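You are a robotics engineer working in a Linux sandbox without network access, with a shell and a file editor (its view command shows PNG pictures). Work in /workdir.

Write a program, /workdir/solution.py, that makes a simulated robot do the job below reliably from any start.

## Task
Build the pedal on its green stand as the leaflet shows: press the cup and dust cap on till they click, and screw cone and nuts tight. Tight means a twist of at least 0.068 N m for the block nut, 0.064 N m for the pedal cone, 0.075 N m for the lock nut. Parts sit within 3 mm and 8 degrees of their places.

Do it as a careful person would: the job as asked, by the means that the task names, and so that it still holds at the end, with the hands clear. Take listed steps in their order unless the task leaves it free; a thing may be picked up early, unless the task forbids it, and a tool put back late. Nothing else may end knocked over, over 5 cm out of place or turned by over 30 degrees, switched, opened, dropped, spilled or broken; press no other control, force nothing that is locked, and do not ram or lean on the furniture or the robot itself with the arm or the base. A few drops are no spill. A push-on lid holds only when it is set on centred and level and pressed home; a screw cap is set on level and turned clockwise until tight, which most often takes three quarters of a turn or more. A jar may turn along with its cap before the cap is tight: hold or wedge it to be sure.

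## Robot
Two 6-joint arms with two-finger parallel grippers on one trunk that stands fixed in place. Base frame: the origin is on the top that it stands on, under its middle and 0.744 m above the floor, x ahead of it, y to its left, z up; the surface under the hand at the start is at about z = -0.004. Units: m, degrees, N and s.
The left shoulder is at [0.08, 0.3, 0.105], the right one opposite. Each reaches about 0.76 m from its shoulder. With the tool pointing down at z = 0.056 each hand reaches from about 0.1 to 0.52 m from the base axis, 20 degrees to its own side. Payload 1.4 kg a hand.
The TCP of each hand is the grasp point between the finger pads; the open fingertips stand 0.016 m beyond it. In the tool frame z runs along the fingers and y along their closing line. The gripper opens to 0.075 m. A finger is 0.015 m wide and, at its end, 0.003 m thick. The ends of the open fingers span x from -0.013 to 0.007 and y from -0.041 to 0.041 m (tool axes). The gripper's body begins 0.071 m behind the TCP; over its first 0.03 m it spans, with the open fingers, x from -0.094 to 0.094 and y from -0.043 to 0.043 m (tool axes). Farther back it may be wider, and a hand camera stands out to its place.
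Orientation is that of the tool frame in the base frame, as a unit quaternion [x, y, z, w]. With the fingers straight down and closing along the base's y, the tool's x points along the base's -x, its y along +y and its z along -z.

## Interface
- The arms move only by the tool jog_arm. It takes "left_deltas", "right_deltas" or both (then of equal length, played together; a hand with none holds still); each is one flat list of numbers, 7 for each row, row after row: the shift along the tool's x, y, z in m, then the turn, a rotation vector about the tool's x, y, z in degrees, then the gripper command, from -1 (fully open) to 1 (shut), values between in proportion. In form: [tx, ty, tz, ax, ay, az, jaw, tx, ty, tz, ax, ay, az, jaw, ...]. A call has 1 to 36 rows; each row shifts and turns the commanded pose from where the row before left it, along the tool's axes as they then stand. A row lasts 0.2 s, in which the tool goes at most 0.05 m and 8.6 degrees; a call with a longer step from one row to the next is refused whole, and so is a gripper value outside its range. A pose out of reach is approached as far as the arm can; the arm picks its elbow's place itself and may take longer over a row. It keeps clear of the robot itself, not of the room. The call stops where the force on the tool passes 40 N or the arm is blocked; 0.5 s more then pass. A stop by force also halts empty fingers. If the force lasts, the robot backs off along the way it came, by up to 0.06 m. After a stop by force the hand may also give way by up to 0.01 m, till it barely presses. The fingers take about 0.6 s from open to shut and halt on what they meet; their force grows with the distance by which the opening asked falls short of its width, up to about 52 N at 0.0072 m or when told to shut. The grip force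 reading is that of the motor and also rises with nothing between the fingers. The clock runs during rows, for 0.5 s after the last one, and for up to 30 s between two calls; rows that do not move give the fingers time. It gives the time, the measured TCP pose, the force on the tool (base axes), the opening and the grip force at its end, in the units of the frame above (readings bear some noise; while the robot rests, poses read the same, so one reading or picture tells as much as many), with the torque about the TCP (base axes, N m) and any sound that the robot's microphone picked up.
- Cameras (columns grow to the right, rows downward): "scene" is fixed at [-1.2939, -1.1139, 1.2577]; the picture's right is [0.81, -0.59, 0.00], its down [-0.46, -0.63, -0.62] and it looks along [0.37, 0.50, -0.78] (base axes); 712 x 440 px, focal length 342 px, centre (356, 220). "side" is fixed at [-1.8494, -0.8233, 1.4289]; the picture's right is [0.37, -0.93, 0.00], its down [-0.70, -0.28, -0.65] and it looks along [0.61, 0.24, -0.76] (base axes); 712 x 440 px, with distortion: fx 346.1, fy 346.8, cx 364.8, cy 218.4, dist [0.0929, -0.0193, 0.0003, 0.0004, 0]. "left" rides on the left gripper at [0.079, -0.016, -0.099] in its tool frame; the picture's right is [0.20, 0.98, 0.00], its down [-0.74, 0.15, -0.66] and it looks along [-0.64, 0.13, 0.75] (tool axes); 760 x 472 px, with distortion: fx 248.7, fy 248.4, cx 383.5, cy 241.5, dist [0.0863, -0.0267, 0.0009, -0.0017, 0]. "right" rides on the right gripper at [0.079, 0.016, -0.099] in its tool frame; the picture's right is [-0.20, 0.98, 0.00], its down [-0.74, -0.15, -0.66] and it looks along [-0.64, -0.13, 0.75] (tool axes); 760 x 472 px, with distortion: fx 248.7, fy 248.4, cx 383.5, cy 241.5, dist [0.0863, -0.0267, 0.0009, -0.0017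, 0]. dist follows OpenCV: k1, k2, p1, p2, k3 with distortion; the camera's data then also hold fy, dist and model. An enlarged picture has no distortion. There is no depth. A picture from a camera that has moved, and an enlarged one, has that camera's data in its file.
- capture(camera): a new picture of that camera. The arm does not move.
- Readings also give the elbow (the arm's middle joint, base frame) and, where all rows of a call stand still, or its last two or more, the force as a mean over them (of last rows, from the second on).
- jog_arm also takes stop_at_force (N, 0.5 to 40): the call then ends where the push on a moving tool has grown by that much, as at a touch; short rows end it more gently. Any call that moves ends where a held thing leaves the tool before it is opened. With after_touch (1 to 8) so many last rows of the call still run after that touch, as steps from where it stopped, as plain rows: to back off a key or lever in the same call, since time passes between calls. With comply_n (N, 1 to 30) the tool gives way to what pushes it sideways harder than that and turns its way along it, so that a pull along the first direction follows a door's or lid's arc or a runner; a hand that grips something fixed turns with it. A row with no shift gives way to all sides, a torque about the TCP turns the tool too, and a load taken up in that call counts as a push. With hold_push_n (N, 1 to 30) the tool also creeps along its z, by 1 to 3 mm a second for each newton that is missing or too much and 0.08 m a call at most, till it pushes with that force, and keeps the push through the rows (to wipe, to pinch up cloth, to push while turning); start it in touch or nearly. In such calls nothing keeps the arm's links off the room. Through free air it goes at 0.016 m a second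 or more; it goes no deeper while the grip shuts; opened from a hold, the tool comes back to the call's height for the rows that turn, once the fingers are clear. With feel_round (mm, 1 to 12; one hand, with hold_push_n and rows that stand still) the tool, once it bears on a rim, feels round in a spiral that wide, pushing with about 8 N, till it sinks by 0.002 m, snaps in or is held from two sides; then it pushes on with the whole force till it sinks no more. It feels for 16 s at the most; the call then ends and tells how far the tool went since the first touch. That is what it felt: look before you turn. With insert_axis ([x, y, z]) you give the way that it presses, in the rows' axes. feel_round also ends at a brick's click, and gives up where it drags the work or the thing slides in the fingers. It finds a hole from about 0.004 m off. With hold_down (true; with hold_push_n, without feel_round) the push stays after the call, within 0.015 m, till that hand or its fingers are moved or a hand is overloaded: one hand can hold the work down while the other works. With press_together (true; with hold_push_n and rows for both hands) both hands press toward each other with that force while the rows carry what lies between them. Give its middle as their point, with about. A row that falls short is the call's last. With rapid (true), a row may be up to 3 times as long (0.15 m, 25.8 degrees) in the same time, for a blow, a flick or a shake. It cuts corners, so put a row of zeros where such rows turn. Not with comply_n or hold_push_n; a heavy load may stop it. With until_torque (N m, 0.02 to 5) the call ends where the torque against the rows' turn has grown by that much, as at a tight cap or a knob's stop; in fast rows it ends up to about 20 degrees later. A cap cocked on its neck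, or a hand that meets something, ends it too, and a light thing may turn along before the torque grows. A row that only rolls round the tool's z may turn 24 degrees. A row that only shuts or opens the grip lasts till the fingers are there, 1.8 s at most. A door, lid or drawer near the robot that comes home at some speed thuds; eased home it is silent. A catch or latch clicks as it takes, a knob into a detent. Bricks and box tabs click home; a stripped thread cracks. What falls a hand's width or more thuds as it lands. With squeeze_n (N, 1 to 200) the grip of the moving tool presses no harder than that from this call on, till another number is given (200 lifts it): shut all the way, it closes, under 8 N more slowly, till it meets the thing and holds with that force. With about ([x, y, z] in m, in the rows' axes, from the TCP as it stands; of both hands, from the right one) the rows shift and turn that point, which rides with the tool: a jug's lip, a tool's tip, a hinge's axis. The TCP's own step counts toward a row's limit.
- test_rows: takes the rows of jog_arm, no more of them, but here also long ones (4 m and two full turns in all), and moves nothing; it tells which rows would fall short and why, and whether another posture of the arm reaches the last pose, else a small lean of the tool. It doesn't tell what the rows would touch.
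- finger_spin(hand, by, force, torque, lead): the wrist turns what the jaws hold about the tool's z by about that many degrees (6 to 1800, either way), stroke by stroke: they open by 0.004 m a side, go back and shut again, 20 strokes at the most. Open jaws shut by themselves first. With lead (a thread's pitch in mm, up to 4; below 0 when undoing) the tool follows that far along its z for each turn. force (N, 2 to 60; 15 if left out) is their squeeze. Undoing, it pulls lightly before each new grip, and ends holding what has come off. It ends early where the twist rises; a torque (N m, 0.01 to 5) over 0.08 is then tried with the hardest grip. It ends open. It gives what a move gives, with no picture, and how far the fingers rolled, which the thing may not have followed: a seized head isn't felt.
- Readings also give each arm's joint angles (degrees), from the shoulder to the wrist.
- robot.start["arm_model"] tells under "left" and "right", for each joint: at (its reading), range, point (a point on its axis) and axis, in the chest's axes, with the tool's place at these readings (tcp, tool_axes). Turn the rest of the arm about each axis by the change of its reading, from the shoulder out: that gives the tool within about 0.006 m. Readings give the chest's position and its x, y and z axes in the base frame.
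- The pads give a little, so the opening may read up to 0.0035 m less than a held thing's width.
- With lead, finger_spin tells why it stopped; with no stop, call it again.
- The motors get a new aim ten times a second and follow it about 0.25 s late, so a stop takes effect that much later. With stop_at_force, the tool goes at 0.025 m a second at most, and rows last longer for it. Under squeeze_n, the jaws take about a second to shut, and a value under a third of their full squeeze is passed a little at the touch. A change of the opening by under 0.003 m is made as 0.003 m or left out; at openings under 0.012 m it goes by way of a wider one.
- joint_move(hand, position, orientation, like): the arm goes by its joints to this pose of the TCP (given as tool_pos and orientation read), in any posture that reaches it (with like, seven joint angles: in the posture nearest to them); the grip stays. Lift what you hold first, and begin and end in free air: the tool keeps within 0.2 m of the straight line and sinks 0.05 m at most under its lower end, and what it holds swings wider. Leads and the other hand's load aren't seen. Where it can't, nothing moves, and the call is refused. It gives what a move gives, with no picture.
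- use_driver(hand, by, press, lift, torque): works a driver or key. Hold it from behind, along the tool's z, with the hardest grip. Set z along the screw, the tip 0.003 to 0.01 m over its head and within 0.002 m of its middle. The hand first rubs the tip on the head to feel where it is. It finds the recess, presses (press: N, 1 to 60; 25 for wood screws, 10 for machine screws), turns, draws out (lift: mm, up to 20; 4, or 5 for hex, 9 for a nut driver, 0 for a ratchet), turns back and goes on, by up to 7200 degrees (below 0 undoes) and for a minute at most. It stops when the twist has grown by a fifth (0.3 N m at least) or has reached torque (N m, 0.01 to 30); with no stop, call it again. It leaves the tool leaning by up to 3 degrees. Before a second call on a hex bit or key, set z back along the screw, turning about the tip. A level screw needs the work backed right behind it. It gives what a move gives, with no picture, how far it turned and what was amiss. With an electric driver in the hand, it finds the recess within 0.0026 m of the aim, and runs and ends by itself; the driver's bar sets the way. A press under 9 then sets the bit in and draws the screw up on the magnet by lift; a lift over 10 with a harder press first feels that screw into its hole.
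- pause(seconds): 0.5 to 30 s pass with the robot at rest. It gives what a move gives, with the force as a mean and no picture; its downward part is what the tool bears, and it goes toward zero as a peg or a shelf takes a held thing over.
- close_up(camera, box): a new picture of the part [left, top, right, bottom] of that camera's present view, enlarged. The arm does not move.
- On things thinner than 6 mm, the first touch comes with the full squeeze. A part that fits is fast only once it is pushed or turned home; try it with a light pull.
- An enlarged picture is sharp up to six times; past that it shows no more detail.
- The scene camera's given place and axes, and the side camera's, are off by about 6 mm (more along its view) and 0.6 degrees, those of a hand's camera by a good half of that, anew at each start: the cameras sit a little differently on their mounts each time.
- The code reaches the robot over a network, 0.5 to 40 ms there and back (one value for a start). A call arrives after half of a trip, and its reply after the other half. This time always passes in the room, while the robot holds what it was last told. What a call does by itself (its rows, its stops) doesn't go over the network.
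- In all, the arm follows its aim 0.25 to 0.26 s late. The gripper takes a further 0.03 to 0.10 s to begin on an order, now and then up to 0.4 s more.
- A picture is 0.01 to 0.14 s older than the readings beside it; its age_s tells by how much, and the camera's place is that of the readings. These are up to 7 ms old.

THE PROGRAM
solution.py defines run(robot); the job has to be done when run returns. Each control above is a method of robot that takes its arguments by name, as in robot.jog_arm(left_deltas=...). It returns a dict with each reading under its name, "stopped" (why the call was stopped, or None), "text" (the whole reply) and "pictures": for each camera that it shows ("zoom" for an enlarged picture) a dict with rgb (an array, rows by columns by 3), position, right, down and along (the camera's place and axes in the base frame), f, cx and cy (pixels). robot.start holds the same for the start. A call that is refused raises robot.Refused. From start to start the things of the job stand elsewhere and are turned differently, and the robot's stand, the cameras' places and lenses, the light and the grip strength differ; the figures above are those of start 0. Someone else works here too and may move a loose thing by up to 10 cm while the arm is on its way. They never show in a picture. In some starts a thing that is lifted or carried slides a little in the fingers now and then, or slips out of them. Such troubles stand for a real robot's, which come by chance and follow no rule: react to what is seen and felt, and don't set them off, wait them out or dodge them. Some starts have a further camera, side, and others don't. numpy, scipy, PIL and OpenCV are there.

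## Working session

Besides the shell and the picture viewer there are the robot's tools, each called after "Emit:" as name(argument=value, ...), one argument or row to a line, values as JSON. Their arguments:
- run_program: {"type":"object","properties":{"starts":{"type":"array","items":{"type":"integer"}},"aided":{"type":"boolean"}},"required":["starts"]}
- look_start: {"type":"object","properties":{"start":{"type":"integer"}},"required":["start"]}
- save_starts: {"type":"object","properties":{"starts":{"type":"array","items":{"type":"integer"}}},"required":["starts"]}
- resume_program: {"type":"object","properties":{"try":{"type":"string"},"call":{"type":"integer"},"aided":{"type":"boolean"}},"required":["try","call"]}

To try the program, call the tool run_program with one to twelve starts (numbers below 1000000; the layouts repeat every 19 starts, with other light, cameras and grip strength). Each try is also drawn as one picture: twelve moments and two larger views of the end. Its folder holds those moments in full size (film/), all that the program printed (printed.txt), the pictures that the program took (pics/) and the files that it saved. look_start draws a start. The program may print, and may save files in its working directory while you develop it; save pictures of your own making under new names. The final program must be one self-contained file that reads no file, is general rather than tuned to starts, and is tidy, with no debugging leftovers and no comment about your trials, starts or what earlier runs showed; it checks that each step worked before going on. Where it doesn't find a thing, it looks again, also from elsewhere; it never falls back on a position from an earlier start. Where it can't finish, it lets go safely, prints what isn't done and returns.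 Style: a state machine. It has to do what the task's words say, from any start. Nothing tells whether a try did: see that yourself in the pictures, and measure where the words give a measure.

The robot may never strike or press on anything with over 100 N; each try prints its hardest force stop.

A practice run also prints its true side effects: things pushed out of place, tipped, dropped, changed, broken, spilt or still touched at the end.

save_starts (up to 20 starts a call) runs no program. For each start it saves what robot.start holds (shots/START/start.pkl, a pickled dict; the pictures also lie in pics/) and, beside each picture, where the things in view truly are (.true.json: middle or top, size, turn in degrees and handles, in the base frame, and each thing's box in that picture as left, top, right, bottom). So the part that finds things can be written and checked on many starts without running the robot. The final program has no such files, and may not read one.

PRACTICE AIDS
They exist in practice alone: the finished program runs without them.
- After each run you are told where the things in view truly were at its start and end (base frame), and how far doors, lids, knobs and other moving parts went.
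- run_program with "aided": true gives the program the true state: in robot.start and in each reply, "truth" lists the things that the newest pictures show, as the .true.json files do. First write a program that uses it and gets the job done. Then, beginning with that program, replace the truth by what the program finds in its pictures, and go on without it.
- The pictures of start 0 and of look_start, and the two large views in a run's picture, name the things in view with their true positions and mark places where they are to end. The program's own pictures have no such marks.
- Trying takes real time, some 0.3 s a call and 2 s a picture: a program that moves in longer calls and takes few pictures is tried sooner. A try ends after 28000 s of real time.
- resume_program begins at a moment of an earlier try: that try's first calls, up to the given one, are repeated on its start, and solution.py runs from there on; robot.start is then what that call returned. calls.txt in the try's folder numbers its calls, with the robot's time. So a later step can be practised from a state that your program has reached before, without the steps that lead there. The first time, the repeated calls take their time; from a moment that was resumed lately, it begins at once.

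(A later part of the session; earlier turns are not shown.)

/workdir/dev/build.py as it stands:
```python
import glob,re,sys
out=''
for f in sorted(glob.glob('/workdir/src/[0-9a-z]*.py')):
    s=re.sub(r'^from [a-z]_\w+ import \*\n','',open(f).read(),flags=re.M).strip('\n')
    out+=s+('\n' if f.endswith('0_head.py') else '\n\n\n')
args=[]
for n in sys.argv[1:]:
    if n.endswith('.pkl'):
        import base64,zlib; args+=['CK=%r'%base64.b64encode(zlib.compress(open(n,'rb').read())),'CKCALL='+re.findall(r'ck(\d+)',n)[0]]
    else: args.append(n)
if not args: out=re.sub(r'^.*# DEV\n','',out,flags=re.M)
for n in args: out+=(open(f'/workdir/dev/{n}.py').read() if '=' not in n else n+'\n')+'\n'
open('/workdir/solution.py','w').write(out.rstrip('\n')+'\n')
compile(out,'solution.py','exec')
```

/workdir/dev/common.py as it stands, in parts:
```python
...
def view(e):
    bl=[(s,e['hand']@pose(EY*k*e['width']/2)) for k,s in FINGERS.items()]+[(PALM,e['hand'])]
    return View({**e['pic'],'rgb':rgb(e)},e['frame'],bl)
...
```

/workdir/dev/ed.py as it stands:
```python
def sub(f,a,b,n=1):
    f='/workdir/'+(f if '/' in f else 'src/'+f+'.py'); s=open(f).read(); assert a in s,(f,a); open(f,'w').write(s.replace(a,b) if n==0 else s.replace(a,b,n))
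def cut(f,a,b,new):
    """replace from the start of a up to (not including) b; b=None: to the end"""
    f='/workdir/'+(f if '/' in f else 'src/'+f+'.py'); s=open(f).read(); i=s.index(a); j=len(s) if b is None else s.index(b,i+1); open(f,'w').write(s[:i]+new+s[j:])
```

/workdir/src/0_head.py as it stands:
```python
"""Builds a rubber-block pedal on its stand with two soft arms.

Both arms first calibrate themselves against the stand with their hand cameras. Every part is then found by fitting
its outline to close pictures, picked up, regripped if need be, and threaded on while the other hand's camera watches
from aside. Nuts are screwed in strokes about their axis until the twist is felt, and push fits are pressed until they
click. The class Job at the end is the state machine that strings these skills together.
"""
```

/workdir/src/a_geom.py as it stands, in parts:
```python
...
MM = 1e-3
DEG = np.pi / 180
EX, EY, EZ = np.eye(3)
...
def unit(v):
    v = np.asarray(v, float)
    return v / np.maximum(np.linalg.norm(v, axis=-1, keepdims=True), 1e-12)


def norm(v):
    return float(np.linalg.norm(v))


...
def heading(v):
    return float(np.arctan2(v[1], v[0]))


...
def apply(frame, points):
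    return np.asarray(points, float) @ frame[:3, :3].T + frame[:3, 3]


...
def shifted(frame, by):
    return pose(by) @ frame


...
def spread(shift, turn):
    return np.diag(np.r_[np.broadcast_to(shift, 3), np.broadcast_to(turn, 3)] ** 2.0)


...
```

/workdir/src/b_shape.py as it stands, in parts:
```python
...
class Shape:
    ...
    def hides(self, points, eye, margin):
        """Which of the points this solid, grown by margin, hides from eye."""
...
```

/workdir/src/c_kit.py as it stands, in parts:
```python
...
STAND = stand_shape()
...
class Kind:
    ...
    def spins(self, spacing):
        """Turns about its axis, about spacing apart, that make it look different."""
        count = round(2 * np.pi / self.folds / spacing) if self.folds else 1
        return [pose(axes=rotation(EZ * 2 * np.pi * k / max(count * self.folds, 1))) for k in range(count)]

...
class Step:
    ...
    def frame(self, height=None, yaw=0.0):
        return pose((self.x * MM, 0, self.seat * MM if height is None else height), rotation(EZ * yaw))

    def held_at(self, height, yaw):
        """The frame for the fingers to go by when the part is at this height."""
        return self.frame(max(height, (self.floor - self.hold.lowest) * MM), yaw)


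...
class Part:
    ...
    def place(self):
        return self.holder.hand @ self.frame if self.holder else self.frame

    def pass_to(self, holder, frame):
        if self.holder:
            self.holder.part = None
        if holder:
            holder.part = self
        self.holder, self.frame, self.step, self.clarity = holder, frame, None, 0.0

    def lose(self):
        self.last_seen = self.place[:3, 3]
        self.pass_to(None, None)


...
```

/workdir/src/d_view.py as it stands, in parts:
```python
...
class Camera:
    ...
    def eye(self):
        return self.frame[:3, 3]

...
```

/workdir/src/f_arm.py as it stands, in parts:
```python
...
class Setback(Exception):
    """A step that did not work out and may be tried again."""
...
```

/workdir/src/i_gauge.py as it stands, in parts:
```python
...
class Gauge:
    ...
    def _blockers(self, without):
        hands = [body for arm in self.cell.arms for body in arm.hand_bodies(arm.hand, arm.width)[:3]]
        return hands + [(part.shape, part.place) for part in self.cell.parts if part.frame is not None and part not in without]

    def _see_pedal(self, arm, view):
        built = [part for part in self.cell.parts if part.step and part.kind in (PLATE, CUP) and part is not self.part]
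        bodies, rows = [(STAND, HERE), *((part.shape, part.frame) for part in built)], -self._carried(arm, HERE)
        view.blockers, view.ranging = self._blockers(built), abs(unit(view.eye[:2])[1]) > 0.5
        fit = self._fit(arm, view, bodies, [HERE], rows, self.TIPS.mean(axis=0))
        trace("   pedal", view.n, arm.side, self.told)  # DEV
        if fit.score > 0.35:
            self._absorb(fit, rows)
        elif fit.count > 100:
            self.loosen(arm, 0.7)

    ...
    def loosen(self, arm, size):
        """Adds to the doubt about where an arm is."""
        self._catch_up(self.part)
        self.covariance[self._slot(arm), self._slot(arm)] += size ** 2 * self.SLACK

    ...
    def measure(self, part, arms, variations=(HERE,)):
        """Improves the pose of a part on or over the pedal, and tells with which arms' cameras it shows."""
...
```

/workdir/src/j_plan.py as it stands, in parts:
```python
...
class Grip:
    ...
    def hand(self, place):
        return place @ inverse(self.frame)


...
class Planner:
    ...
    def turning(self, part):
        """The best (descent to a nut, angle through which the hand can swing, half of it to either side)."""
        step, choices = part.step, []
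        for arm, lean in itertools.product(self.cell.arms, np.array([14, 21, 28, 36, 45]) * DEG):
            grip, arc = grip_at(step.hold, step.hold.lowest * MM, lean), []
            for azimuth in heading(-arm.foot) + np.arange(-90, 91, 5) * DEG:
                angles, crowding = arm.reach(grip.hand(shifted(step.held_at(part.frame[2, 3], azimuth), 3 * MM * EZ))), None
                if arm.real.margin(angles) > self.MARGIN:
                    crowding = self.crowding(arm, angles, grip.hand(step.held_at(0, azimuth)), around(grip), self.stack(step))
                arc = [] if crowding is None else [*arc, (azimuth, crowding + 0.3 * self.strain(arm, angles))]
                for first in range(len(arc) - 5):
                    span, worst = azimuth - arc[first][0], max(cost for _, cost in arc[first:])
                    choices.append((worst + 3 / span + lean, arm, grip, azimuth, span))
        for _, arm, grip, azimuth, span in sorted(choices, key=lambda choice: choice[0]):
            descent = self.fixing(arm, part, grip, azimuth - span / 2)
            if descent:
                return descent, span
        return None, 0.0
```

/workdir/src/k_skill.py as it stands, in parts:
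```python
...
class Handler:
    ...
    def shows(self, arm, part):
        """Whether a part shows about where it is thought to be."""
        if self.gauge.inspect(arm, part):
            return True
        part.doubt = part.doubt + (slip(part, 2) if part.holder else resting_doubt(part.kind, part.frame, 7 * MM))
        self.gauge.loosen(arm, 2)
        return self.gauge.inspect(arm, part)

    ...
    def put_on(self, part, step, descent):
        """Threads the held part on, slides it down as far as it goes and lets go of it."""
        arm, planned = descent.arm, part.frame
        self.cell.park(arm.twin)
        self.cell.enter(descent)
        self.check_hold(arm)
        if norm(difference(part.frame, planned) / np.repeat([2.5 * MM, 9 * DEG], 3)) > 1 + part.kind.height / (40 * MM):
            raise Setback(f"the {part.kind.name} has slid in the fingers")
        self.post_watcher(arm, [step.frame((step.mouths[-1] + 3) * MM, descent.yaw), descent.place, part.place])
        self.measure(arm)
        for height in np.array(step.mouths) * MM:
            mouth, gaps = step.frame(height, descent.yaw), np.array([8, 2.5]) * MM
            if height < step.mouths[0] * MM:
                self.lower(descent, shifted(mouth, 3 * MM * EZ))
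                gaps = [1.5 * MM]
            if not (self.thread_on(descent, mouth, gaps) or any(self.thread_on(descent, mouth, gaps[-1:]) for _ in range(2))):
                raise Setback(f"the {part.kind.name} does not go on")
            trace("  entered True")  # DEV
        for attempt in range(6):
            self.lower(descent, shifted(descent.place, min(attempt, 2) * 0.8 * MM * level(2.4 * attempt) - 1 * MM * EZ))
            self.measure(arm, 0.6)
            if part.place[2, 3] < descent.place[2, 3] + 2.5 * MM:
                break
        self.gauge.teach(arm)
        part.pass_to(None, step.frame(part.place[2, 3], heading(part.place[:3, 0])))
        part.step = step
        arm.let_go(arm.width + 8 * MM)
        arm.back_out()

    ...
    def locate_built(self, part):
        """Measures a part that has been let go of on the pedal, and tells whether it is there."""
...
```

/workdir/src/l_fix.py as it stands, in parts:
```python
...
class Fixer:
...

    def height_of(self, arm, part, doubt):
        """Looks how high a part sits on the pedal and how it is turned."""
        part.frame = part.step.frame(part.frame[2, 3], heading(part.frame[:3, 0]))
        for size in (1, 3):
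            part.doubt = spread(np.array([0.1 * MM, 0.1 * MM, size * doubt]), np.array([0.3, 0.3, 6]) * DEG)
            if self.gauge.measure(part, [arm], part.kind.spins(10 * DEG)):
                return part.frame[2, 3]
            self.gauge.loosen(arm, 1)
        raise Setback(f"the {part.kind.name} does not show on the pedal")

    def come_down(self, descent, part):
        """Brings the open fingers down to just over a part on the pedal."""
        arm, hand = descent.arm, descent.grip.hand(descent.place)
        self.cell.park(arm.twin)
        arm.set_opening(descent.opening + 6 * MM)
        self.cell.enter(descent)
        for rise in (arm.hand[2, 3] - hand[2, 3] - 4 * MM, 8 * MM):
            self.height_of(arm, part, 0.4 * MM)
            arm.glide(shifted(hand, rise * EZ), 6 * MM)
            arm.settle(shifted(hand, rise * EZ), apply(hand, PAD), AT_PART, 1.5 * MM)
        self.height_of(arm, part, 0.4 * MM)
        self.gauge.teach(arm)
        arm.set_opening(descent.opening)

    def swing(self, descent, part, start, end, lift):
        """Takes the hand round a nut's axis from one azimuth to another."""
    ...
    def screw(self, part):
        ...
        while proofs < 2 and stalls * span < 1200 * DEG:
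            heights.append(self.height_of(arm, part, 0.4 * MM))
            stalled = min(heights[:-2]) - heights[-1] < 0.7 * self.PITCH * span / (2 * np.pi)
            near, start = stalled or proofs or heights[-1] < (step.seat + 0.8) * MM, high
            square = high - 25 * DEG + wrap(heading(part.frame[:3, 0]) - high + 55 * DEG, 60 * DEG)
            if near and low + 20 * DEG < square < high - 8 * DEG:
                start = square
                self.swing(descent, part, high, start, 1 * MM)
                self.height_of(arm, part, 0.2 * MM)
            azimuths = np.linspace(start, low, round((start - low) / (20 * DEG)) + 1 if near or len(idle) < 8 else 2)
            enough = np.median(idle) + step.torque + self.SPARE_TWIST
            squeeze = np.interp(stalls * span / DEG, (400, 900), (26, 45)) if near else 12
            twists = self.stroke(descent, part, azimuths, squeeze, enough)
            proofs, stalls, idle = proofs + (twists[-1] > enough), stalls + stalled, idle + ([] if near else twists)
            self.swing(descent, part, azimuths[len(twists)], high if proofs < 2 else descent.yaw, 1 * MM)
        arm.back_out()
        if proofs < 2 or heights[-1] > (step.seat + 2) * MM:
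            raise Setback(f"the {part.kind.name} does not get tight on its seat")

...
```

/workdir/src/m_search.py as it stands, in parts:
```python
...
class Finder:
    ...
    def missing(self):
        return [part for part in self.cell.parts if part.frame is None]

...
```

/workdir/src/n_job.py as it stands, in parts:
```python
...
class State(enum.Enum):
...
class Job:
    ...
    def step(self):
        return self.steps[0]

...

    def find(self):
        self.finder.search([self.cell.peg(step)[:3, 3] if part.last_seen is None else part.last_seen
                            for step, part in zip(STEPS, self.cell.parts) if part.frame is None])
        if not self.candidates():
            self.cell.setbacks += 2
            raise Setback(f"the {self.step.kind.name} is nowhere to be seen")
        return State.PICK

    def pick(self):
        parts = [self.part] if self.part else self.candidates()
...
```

```bash
cd /workdir/dev; ./lg sim15 | awk '/pedal 178/,/pedal 200/' | cut -c1-110; ./lg sim18 | awk '/pedal 248/,/pedal 253/' | cut -c1-110; python3 ov.py sim15 181 183 187 188 189 190 -s0.6 -c3
```

```text
 pedal 178 l 0.63/370 [-0. -0. 0.]
 part 178 l 0.70/90 [-0.3 -0.2 -0.6]
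 at [-26. -0.1 141.7] lean [0.0 -0.1] yaw 89.2 
 shut 168 0.0099 12
 turned 18 0.0099 12 0.09659851377923437
 pedal 179 l 0.58/372 [-0. 0.1 -0.]
 part 179 l 0.66/68 [-0.5 -0. -0.8]
 at [-25.9 -0.0 141.5] lean [0.0 -0.0] yaw 121.7 
 shut 168 0.0099 12
 turned 18 0.0099 12 0.12113232803778115
 pedal 180 l 0.51/367 [0. -0.1 0.]
 part 180 l 0.66/84 [-0.4 -0.1 -0.6]
 at [-25.9 -0.0 141.3] lean [0.0 -0.1] yaw 148.5 
 shut 168 0.0102 12
 turned 18 0.0102 12 0.09959345577092925
 pedal 181 l 0.47/368 [0. 0.2 0.]
 part 181 l 0.69/74 [-0.6 -0. -1.]
 at [-25.9 -0.0 141.0] lean [0.0 -0.0] yaw -178.1 
 shut 168 0.0104 12
 turned 18 0.0104 12 0.07696329683122685
 pedal 182 l 0.40/367 [-0.1 -0.1 0.1]
 part 182 l 0.68/85 [0.7 -0.1 1.]
 at [-26.0 -0.0 141.2] lean [0.0 -0.0] yaw -151.7 
 pedal 183 l 0.69/383 [3. -0.2 3.2]
 part 183 l 0.63/155 [0.1 -0. -1.2]
 at [-25.9 -0.1 140.3] lean [0.0 -0.0] yaw -139.2 
 shut 118 0.0175 26.0
[529 694s 133w 131c p184] SETBACK FIX Setback('the fingers are not on the block nut')
[529 694s 133w 131c p184] == RECOVER block nut
[534 699s 133w 131c p184] == DECIDE block nut
[534 699s 133w 131c p184] == CHECK block nut
 released
 pedal 184 l 0.69/415 [-0.1 0.1 0.3]
 part 184 l 0.67/172 [0.1 0. -0.4]
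 at [-25.9 -0. 140.0] lean [0.0 0.0] yaw -139.3 
[535 699s 133w 131c p185] == FIX block nut
 turning l lean 21.0 173.22701257408167 160.0
 pedal 185 l 0.69/342 [-0.1 0.4 0.]
 part 185 l 0.69/164 [0. 0. -0.1]
 at [-25.9 -0. 139.9] lean [-0.0 -0.0] yaw -139.2 
 pedal 186 l 0.69/341 [-0. -0.1 0.]
 part 186 l 0.69/164 [0. 0. -0.]
 at [-26. 0. 139.9] lean [-0.0 -0.0] yaw -139.0 
 pedal 187 l 0.69/337 [0.1 -0.2 -0.]
 part 187 l 0.71/164 [0. 0. -0.1]
 at [-25.9 -0. 139.8] lean [-0.0 -0.0] yaw -139.2 
 pedal 188 l 0.71/199 [-0. -0.3 -0.1]
 part 188 l 0.82/166 [0.2 0. -0.2]
 at [-25.9 -0.0 139.8] lean [-0.0 -0.0] yaw -139.2 
 pedal 189 l 0.79/378 [0. -0.1 0.1]
 part 189 l 0.80/16 [-0.5 -0.1 -0.7]
 at [-26. 0. 139.8] lean [0. 0.] yaw -139.2 
 pedal 190 l 0.79/376 [0. -0. 0.]
 part 190 l 0.79/16 [-0.6 -0.1 -0.9]
 at [-26. 0. 139.8] lean [0. 0.] yaw -139.2 
[548 717s 138w 136c p191] SETBACK FIX Setback('the block nut does not show on the pedal')
[548 717s 138w 136c p191] == RECOVER block nut
 sight 191 l 0.6 [0.1 -0.3 0.6 -0. 0. 0.1]
 stand moved 0.6166591421741944 [0.1 0.2 0. 0. 0. -0.0]
[555 726s 138w 136c p192] == DECIDE block nut
[555 726s 138w 136c p192] == CHECK block nut
 released
 pedal 192 l 0.60/507 [0.1 0.4 -0.7]
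 part 192 l 0.67/166 [0. -0. 0.1]
 at [-25.9 0.0 139.9] lean [0.3 -0.3] yaw -139.1 
[556 726s 139w 137c p193] == FIX block nut
 turning l lean 21.0 173.24110048993913 160.00000000000003
 pedal 193 l 0.69/342 [-0.1 0.3 0.]
 part 193 l 0.70/164 [0. 0. -0.]
 at [-25.9 0. 139.9] lean [-0.0 -0.0] yaw -139.2 
 pedal 194 l 0.70/341 [0. -0.1 0.]
 part 194 l 0.69/164 [0. 0. -0.]
 at [-25.9 -0. 139.9] lean [-0.0 -0.0] yaw -139.3 
 pedal 195 l 0.69/332 [-0. -0.2 -0.1]
 part 195 l 0.69/164 [0. 0. -0.]
 at [-25.9 0. 139.9] lean [-0.0 -0.0] yaw -139.2 
 pedal 196 l 0.71/201 [0. -0.2 -0.]
 part 196 l 0.82/166 [0.3 0. -0.2]
 at [-25.9 -0.0 139.8] lean [-0.1 0.0] yaw -139.2 
 pedal 197 l 0.80/379 [0.1 -0.1 0.1]
 part 197 l 0.78/16 [-0.4 -0.1 -0.5]
 at [-26. 0. 139.8] lean [0. 0.] yaw -139.2 
 pedal 198 l 0.79/380 [0. 0. 0.]
 part 198 l 0.80/16 [-0.7 -0.1 -0.9]
 at [-26. 0. 139.8] lean [0. 0.] yaw -139.2 
[569 743s 143w 141c p199] SETBACK FIX Setback('the block nut does not show on the pedal')
[569 743s 143w 141c p199] == RECOVER block nut
[574 747s 143w 141c p199] == DECIDE block nut
[574 747s 143w 141c p199] == CHECK block nut
 released
 pedal 199 l 0.80/398 [-0. 0.1 0.]
 part 199 l 0.80/62 [-0. 0. 0.]
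 at [-26. -0. 139.9] lean [-0.4 0.1] yaw -138.0 
[575 747s 143w 141c p200] == FIX block nut
 turning l lean 21.0 173.2485571891355 160.00000000000003
 pedal 200 l 0.69/342 [-0.1 0.3 0.]
 pedal 248 r 0.59/262 [-0.8 0.6 0.3]
 part 248 r 0.42/328 [-0.2 -0.1 0.2]
 at [-0.1 -0.1 134.0] lean [0.4 0.2] yaw 0.6 
[744 982s 164w 162c p249] == FIX cup
 pressing r lean 28.000000000000007 150.0
 pedal 249 r 0.55/233 [-1. 0.8 0.1]
 part 249 r 0.41/328 [-0. -0. 0.]
 at [-0.0 -0.0 134.0] lean [-0.0 0.] yaw -1.1 
 pedal 250 r 0.39/290 [1.2 -0.9 0.8]
 part 250 r 0.33/327 [-0.1 -0.1 0.6]
 at [0. 0. 134.0] lean [0. 0.] yaw -1.1 
 pedal 251 r 0.46/288 [0.5 -0.5 0.3]
 part 251 r 0.32/327 [-0. -0. 1.4]
 at [0. 0. 134.0] lean [0. 0.] yaw -1.1 
[751 990s 166w 165c p252] SETBACK FIX Setback('the cup does not show on the pedal')
[751 990s 166w 165c p252] == RECOVER cup
[756 994s 166w 165c p252] == DECIDE cup
[756 994s 166w 165c p252] == CHECK cup
 released
 pedal 252 r 0.47/292 [-0. -0. 0.1]
 part 252 r 0.33/328 [-0.3 -0.2 0.8]
 at [0. 0. 134.] lean [0. 0.] yaw -1.1 
 pedal 253 l 0.82/360 [-0. 0. 0.]
```

View /workdir/pics/m.png

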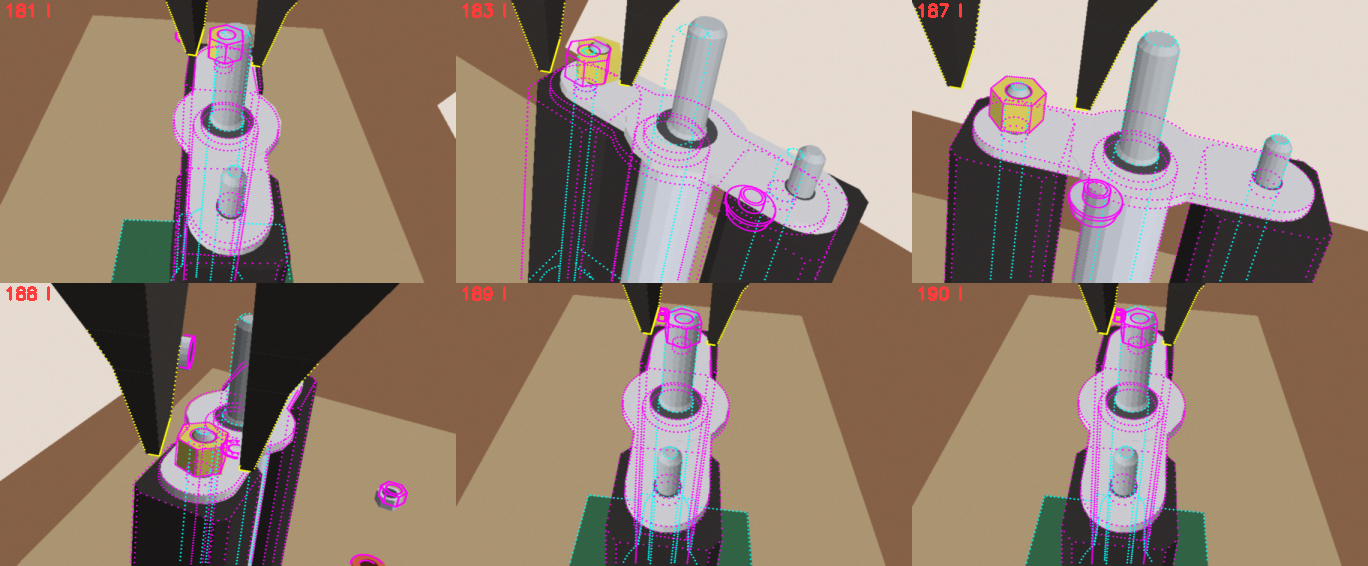

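```bash
cd /workdir/dev; python3 - <<'E'
from ed import *
sub('i_gauge','self._blockers(built), abs(unit(view.eye[:2])[1]) > 0.5','self._blockers(built), bool(built) or abs(unit(view.eye[:2])[1]) > 0.5')
cut('l_fix','    def height_of(','    def come_down','''    def look_at(self, arm, part, doubt=0.3 * MM):
        """Measures the hand against the pedal, and a part's height and turn on it. Tells whether the part shows."""
        part.frame = part.step.frame(part.frame[2, 3], heading(part.frame[:3, 0]))
        part.doubt = spread(np.array([0.1 * MM, 0.1 * MM, doubt]), np.array([0.3, 0.3, 6]) * DEG)
        return bool(self.gauge.measure(part, [arm], part.kind.spins(10 * DEG)))

    def height_of(self, arm, part, doubt):
        for size in (1, 3):
            if self.look_at(arm, part, size * doubt):
                return part.frame[2, 3]
            self.gauge.loosen(arm, 1)
        raise Setback(f"the {part.kind.name} does not show on the pedal")

''')
sub('l_fix','            self.height_of(arm, part, 0.4 * MM)\n','            self.look_at(arm, part)\n',0)
sub('l_fix','        self.height_of(arm, part, 0.4 * MM)\n','        self.look_at(arm, part)\n',0)
sub('l_fix','self.height_of(arm, part, 0.2 * MM)','self.look_at(arm, part)')
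sub('l_fix','''            self.swing(descent, part, azimuths[len(twists)], high if''','''            part.frame = shifted(part.frame, -EZ * self.PITCH * span / (2 * np.pi) * (not near))
            self.swing(descent, part, azimuths[len(twists)], high if''')
sub('j_plan','''                for first in range(len(arc) - 5):
''','''                eye = (grip.hand(step.held_at(0, azimuth)) @ arm.mount)[:3, 3]
                shown = not STAND.hides(apply(step.frame(), np.array([(0, 3.5, 8), (0, -3.5, 8)]) * MM), eye, 0).any()
                for first in range(len(arc) - 5 if shown or not step.x else 0):
''')
sub('c_kit','''    def lose(self):''','''    def build_in(self, step, height, yaw):
        self.pass_to(None, step.frame(height, yaw))
        self.step = step

    def lose(self):''')
sub('k_skill','''        part.pass_to(None, step.frame(part.place[2, 3], heading(part.place[:3, 0])))
        part.step = step
''','''        part.build_in(step, part.place[2, 3], heading(part.place[:3, 0]))
''')
sub('n_job','''    def find(self):
''','''    def find(self):
        for part in self.finder.missing():
            if part.kind is self.step.kind and part.last_seen is not None \\
                    and norm(part.last_seen[:2] - self.step.frame()[:2, 3]) < 12 * MM:
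                part.build_in(self.step, min(part.last_seen[2], self.step.mouths[0] * MM), 0)
                if self.handler.locate_built(part):
                    return State.DECIDE
                part.lose()
''')
E
python3 build.py rec; ./go 570 "11 1 1" "15 0 1"
```

```text
# sim11
barrel  set_u122 find36 pick17 put_o{slide barrel}39 check0 [160 214s 57w 57c p74]
tread block  pick23 put_o40 check0 [215 277s 71w 70c p95]
tread block  pick25 put_o33 check0 [260 335s 85w 85c p113]
end plate  pick37 put_o25 check0 [330 397s 97w 97c p141]
block nut  pick24 put_o18 check0 fix{moved cup [-0.02  }366 [655 805s 139w 138c p207]
block nut  pick20 put_o22 check0 fix257 [865 1104s 171w 170c p258]
 pick9 <the cup is not where it was p260> recov3 find7 pick37 put_o{fell cup [ 0.   -0}!thud 1 <the left arm was stopped: the held thing left the tool p270> recov8 find29 pick0 <no arm can take the cup p278> recov3 pick0 <no arm can take the cup p278> recov3 pick0 <no arm can take the cup p278> recov10 pick0 <no arm can take the cup p279> recov3 pick0 <no arm can take the cup p279> recov3 pick0 <no arm can take the cup p279> recov5 pick0 <no arm can take the cup p280> recov3 pick0 <no arm can take the cup p280> finis10 <END p280> [976 1238s 240w 239c p280]
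clock 1237.8000000001002 wall 240.2153034210205 [('barrel', (55.5), False), ('tread block', (55.5), False), ('tread block', (55.5), False), ('end plate', (135.5), False), ('block nut', (138.0), np.True_), ('block nut', (138.0), np.True_), ('cup', (2.0), False), ('ball cage', (8.0), False), ('cone', (5.0), False), ('washer', (9.0), False), ('lock nut', (6.0), False), ('dust cap', (14.0), False)]
# sim15
barrel  set_u128 find48 pick34 put_o29 check0 [170 239s 57w 57c p76]
tread block  pick35 put_o29 check0 [230 303s 70w 70c p96]
tread block  pick35 put_o38 check0 pick35 put_o24 check0 [365 435s 94w 93c p140]
 pick25 put_o0 regri{slide end plate}{fell end plate [ 0}!thud 6 <the left arm was stopped: the held thing left the tool p145> recov3 find25 pick0 <no arm can take the end plate p149> recov5 pick0 <no arm can take the end plate p150> recov3 pick0 <no arm can take the end plate p150> recov3 pick0 <no arm can take the end plate p150> recov10 pick0 <no arm can take the end plate p151> recov3 pick0 <no arm can take the end plate p151> recov3 pick0 <no arm can take the end plate p151> recov5 pick0 <no arm can take the end plate p152> recov3 pick0 <no arm can take the end plate p152> finis11 <END p1 [446 540s 134w 133c p152]
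clock 540.3999999999892 wall 134.3142592906952 [('barrel', (55.5), False), ('tread block', (55.5), False), ('tread block', (55.5), False), ('end plate', (-0.1), False), ('block nut', (6.0), False), ('block nut', (6.0), False), ('cup', (2.0), False), ('ball cage', (8.0), False), ('cone', (5.0), False), ('washer', (9.0), False), ('lock nut', (6.0), False), ('dust cap', (1.0), False)]
```

```bash
cd /workdir/dev; grep -E "SIM|FOUND" ../runs/sim11/log.txt | tail -4; ./sc sim11 | head -32 | cut -c1-130; ./lg sim15 | grep -A7 released | sed -n '17,26p'
```

```text
SIM moved cup [-0.02  0.09  0.  ]
  FOUND cup [-17.75  87.07   6.13] [-0.  0.  1.]
SIM fell cup [ 0.   -0.11  0.17] 180
  FOUND cup [   0.97 -111.78   -4.95] [ 0.   -0.01 -1.  ]

[0 0s 0w 0c p0] == SET_UP barrel
[78 122s 28w 28c p35] == DECIDE barrel
[78 122s 28w 28c p35] == FIND barrel
[107 158s 44w 44c p55] == PICK barrel
[120 175s 51w 51c p60] == PUT_ON barrel
[158 214s 57w 57c p72] == CHECK barrel
[160 214s 57w 57c p74] == NEXT_STEP barrel
[160 214s 57w 57c p74] == DECIDE tread block
[160 214s 57w 57c p74] == PICK tread block
[175 237s 64w 64c p79] == PUT_ON tread block
[213 277s 70w 70c p93] == CHECK tread block
[215 277s 71w 70c p95] == NEXT_STEP tread block
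[215 277s 71w 70c p95] == DECIDE tread block
[215 277s 71w 70c p95] == PICK tread block
[232 302s 76w 76c p100] == PUT_ON tread block
[258 335s 85w 84c p111] == CHECK tread block
[260 335s 85w 85c p113] == NEXT_STEP tread block
[260 335s 85w 85c p113] == DECIDE end plate
[260 335s 85w 85c p113] == PICK end plate
[294 372s 88w 88c p120] == PUT_ON end plate
[328 397s 97w 96c p139] == CHECK end plate
[330 397s 97w 97c p141] == NEXT_STEP end plate
[330 397s 97w 97c p141] == DECIDE block nut
[330 397s 97w 97c p141] == PICK block nut
[345 421s 103w 103c p146] == PUT_ON block nut
[368 439s 110w 110c p159] == CHECK block nut
[370 439s 111w 111c p161] == FIX block nut
  turning left lean 28.000000000000007 41.268363620610884 49.99999999999999
z143.0 y-29 | 41 w10.7 g12 : 10.7/12/9 10.7/12/9
z142.9 y-20 | 41 w10.4 g12 : 10.4/12/10 10.4/12/10
z142.7 y-10 | 41 w10.4 g12 : 10.4/12/11 10.4/12/9
[230 303s 70w 70c p96] == DECIDE tread block
--
 released
 pedal 118 l 0.71/183 [-0. 0.3 0.5]
 part 118 l 0.67/245 [0.4 -2.4 3.6]
 pedal 119 r 0.61/333 [-0. -0. 0.1]
 part 119 r 0.33/351 [-0.1 0.9 -1.2]
 at [26.2 -0.6 58.9] lean [0.1 -2.3] yaw 2.2 
[304 376s 82w 82c p120] == PICK tread block
 part 120 r 0.40/33 [0.3 3.2 -1.5]
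```

```bash
cd /workdir && wc -l src/* && ls dev runs
```

```text
     7 src/0_head.py
   111 src/a_geom.py
   212 src/b_shape.py
   243 src/c_kit.py
   193 src/d_view.py
   100 src/e_kin.py
   238 src/f_arm.py
    94 src/g_find.py
   232 src/h_cell.py
   144 src/i_gauge.py
   295 src/j_plan.py
   250 src/k_skill.py
   139 src/l_fix.py
   166 src/m_search.py
   177 src/n_job.py
  2601 total
dev:
an2.pkl
build.py
bundle.py
common.py
ed.py
en.py
fake.py
go
lg
mont.py
old
ov.py
plans.py
rec.py
sc
show.py
sim.py
st
standfits.pkl
t1.pkl
t8.py
top.py
why.py

runs:
002_start6
003_start6
004_start6
005_start4
005_start6
006_start14
006_start2
006_start22
006_start7
007_start2
007_start7
008_start0
008_start15
008_start4
008_start8
009_start11
009_start15
009_start6
009_start8
010_start18
010_start4
011_start18
012_start18
013_start18
014_start18
015_start18
016_start18
017_start18
018_start18
sim11
sim15
sim18
```

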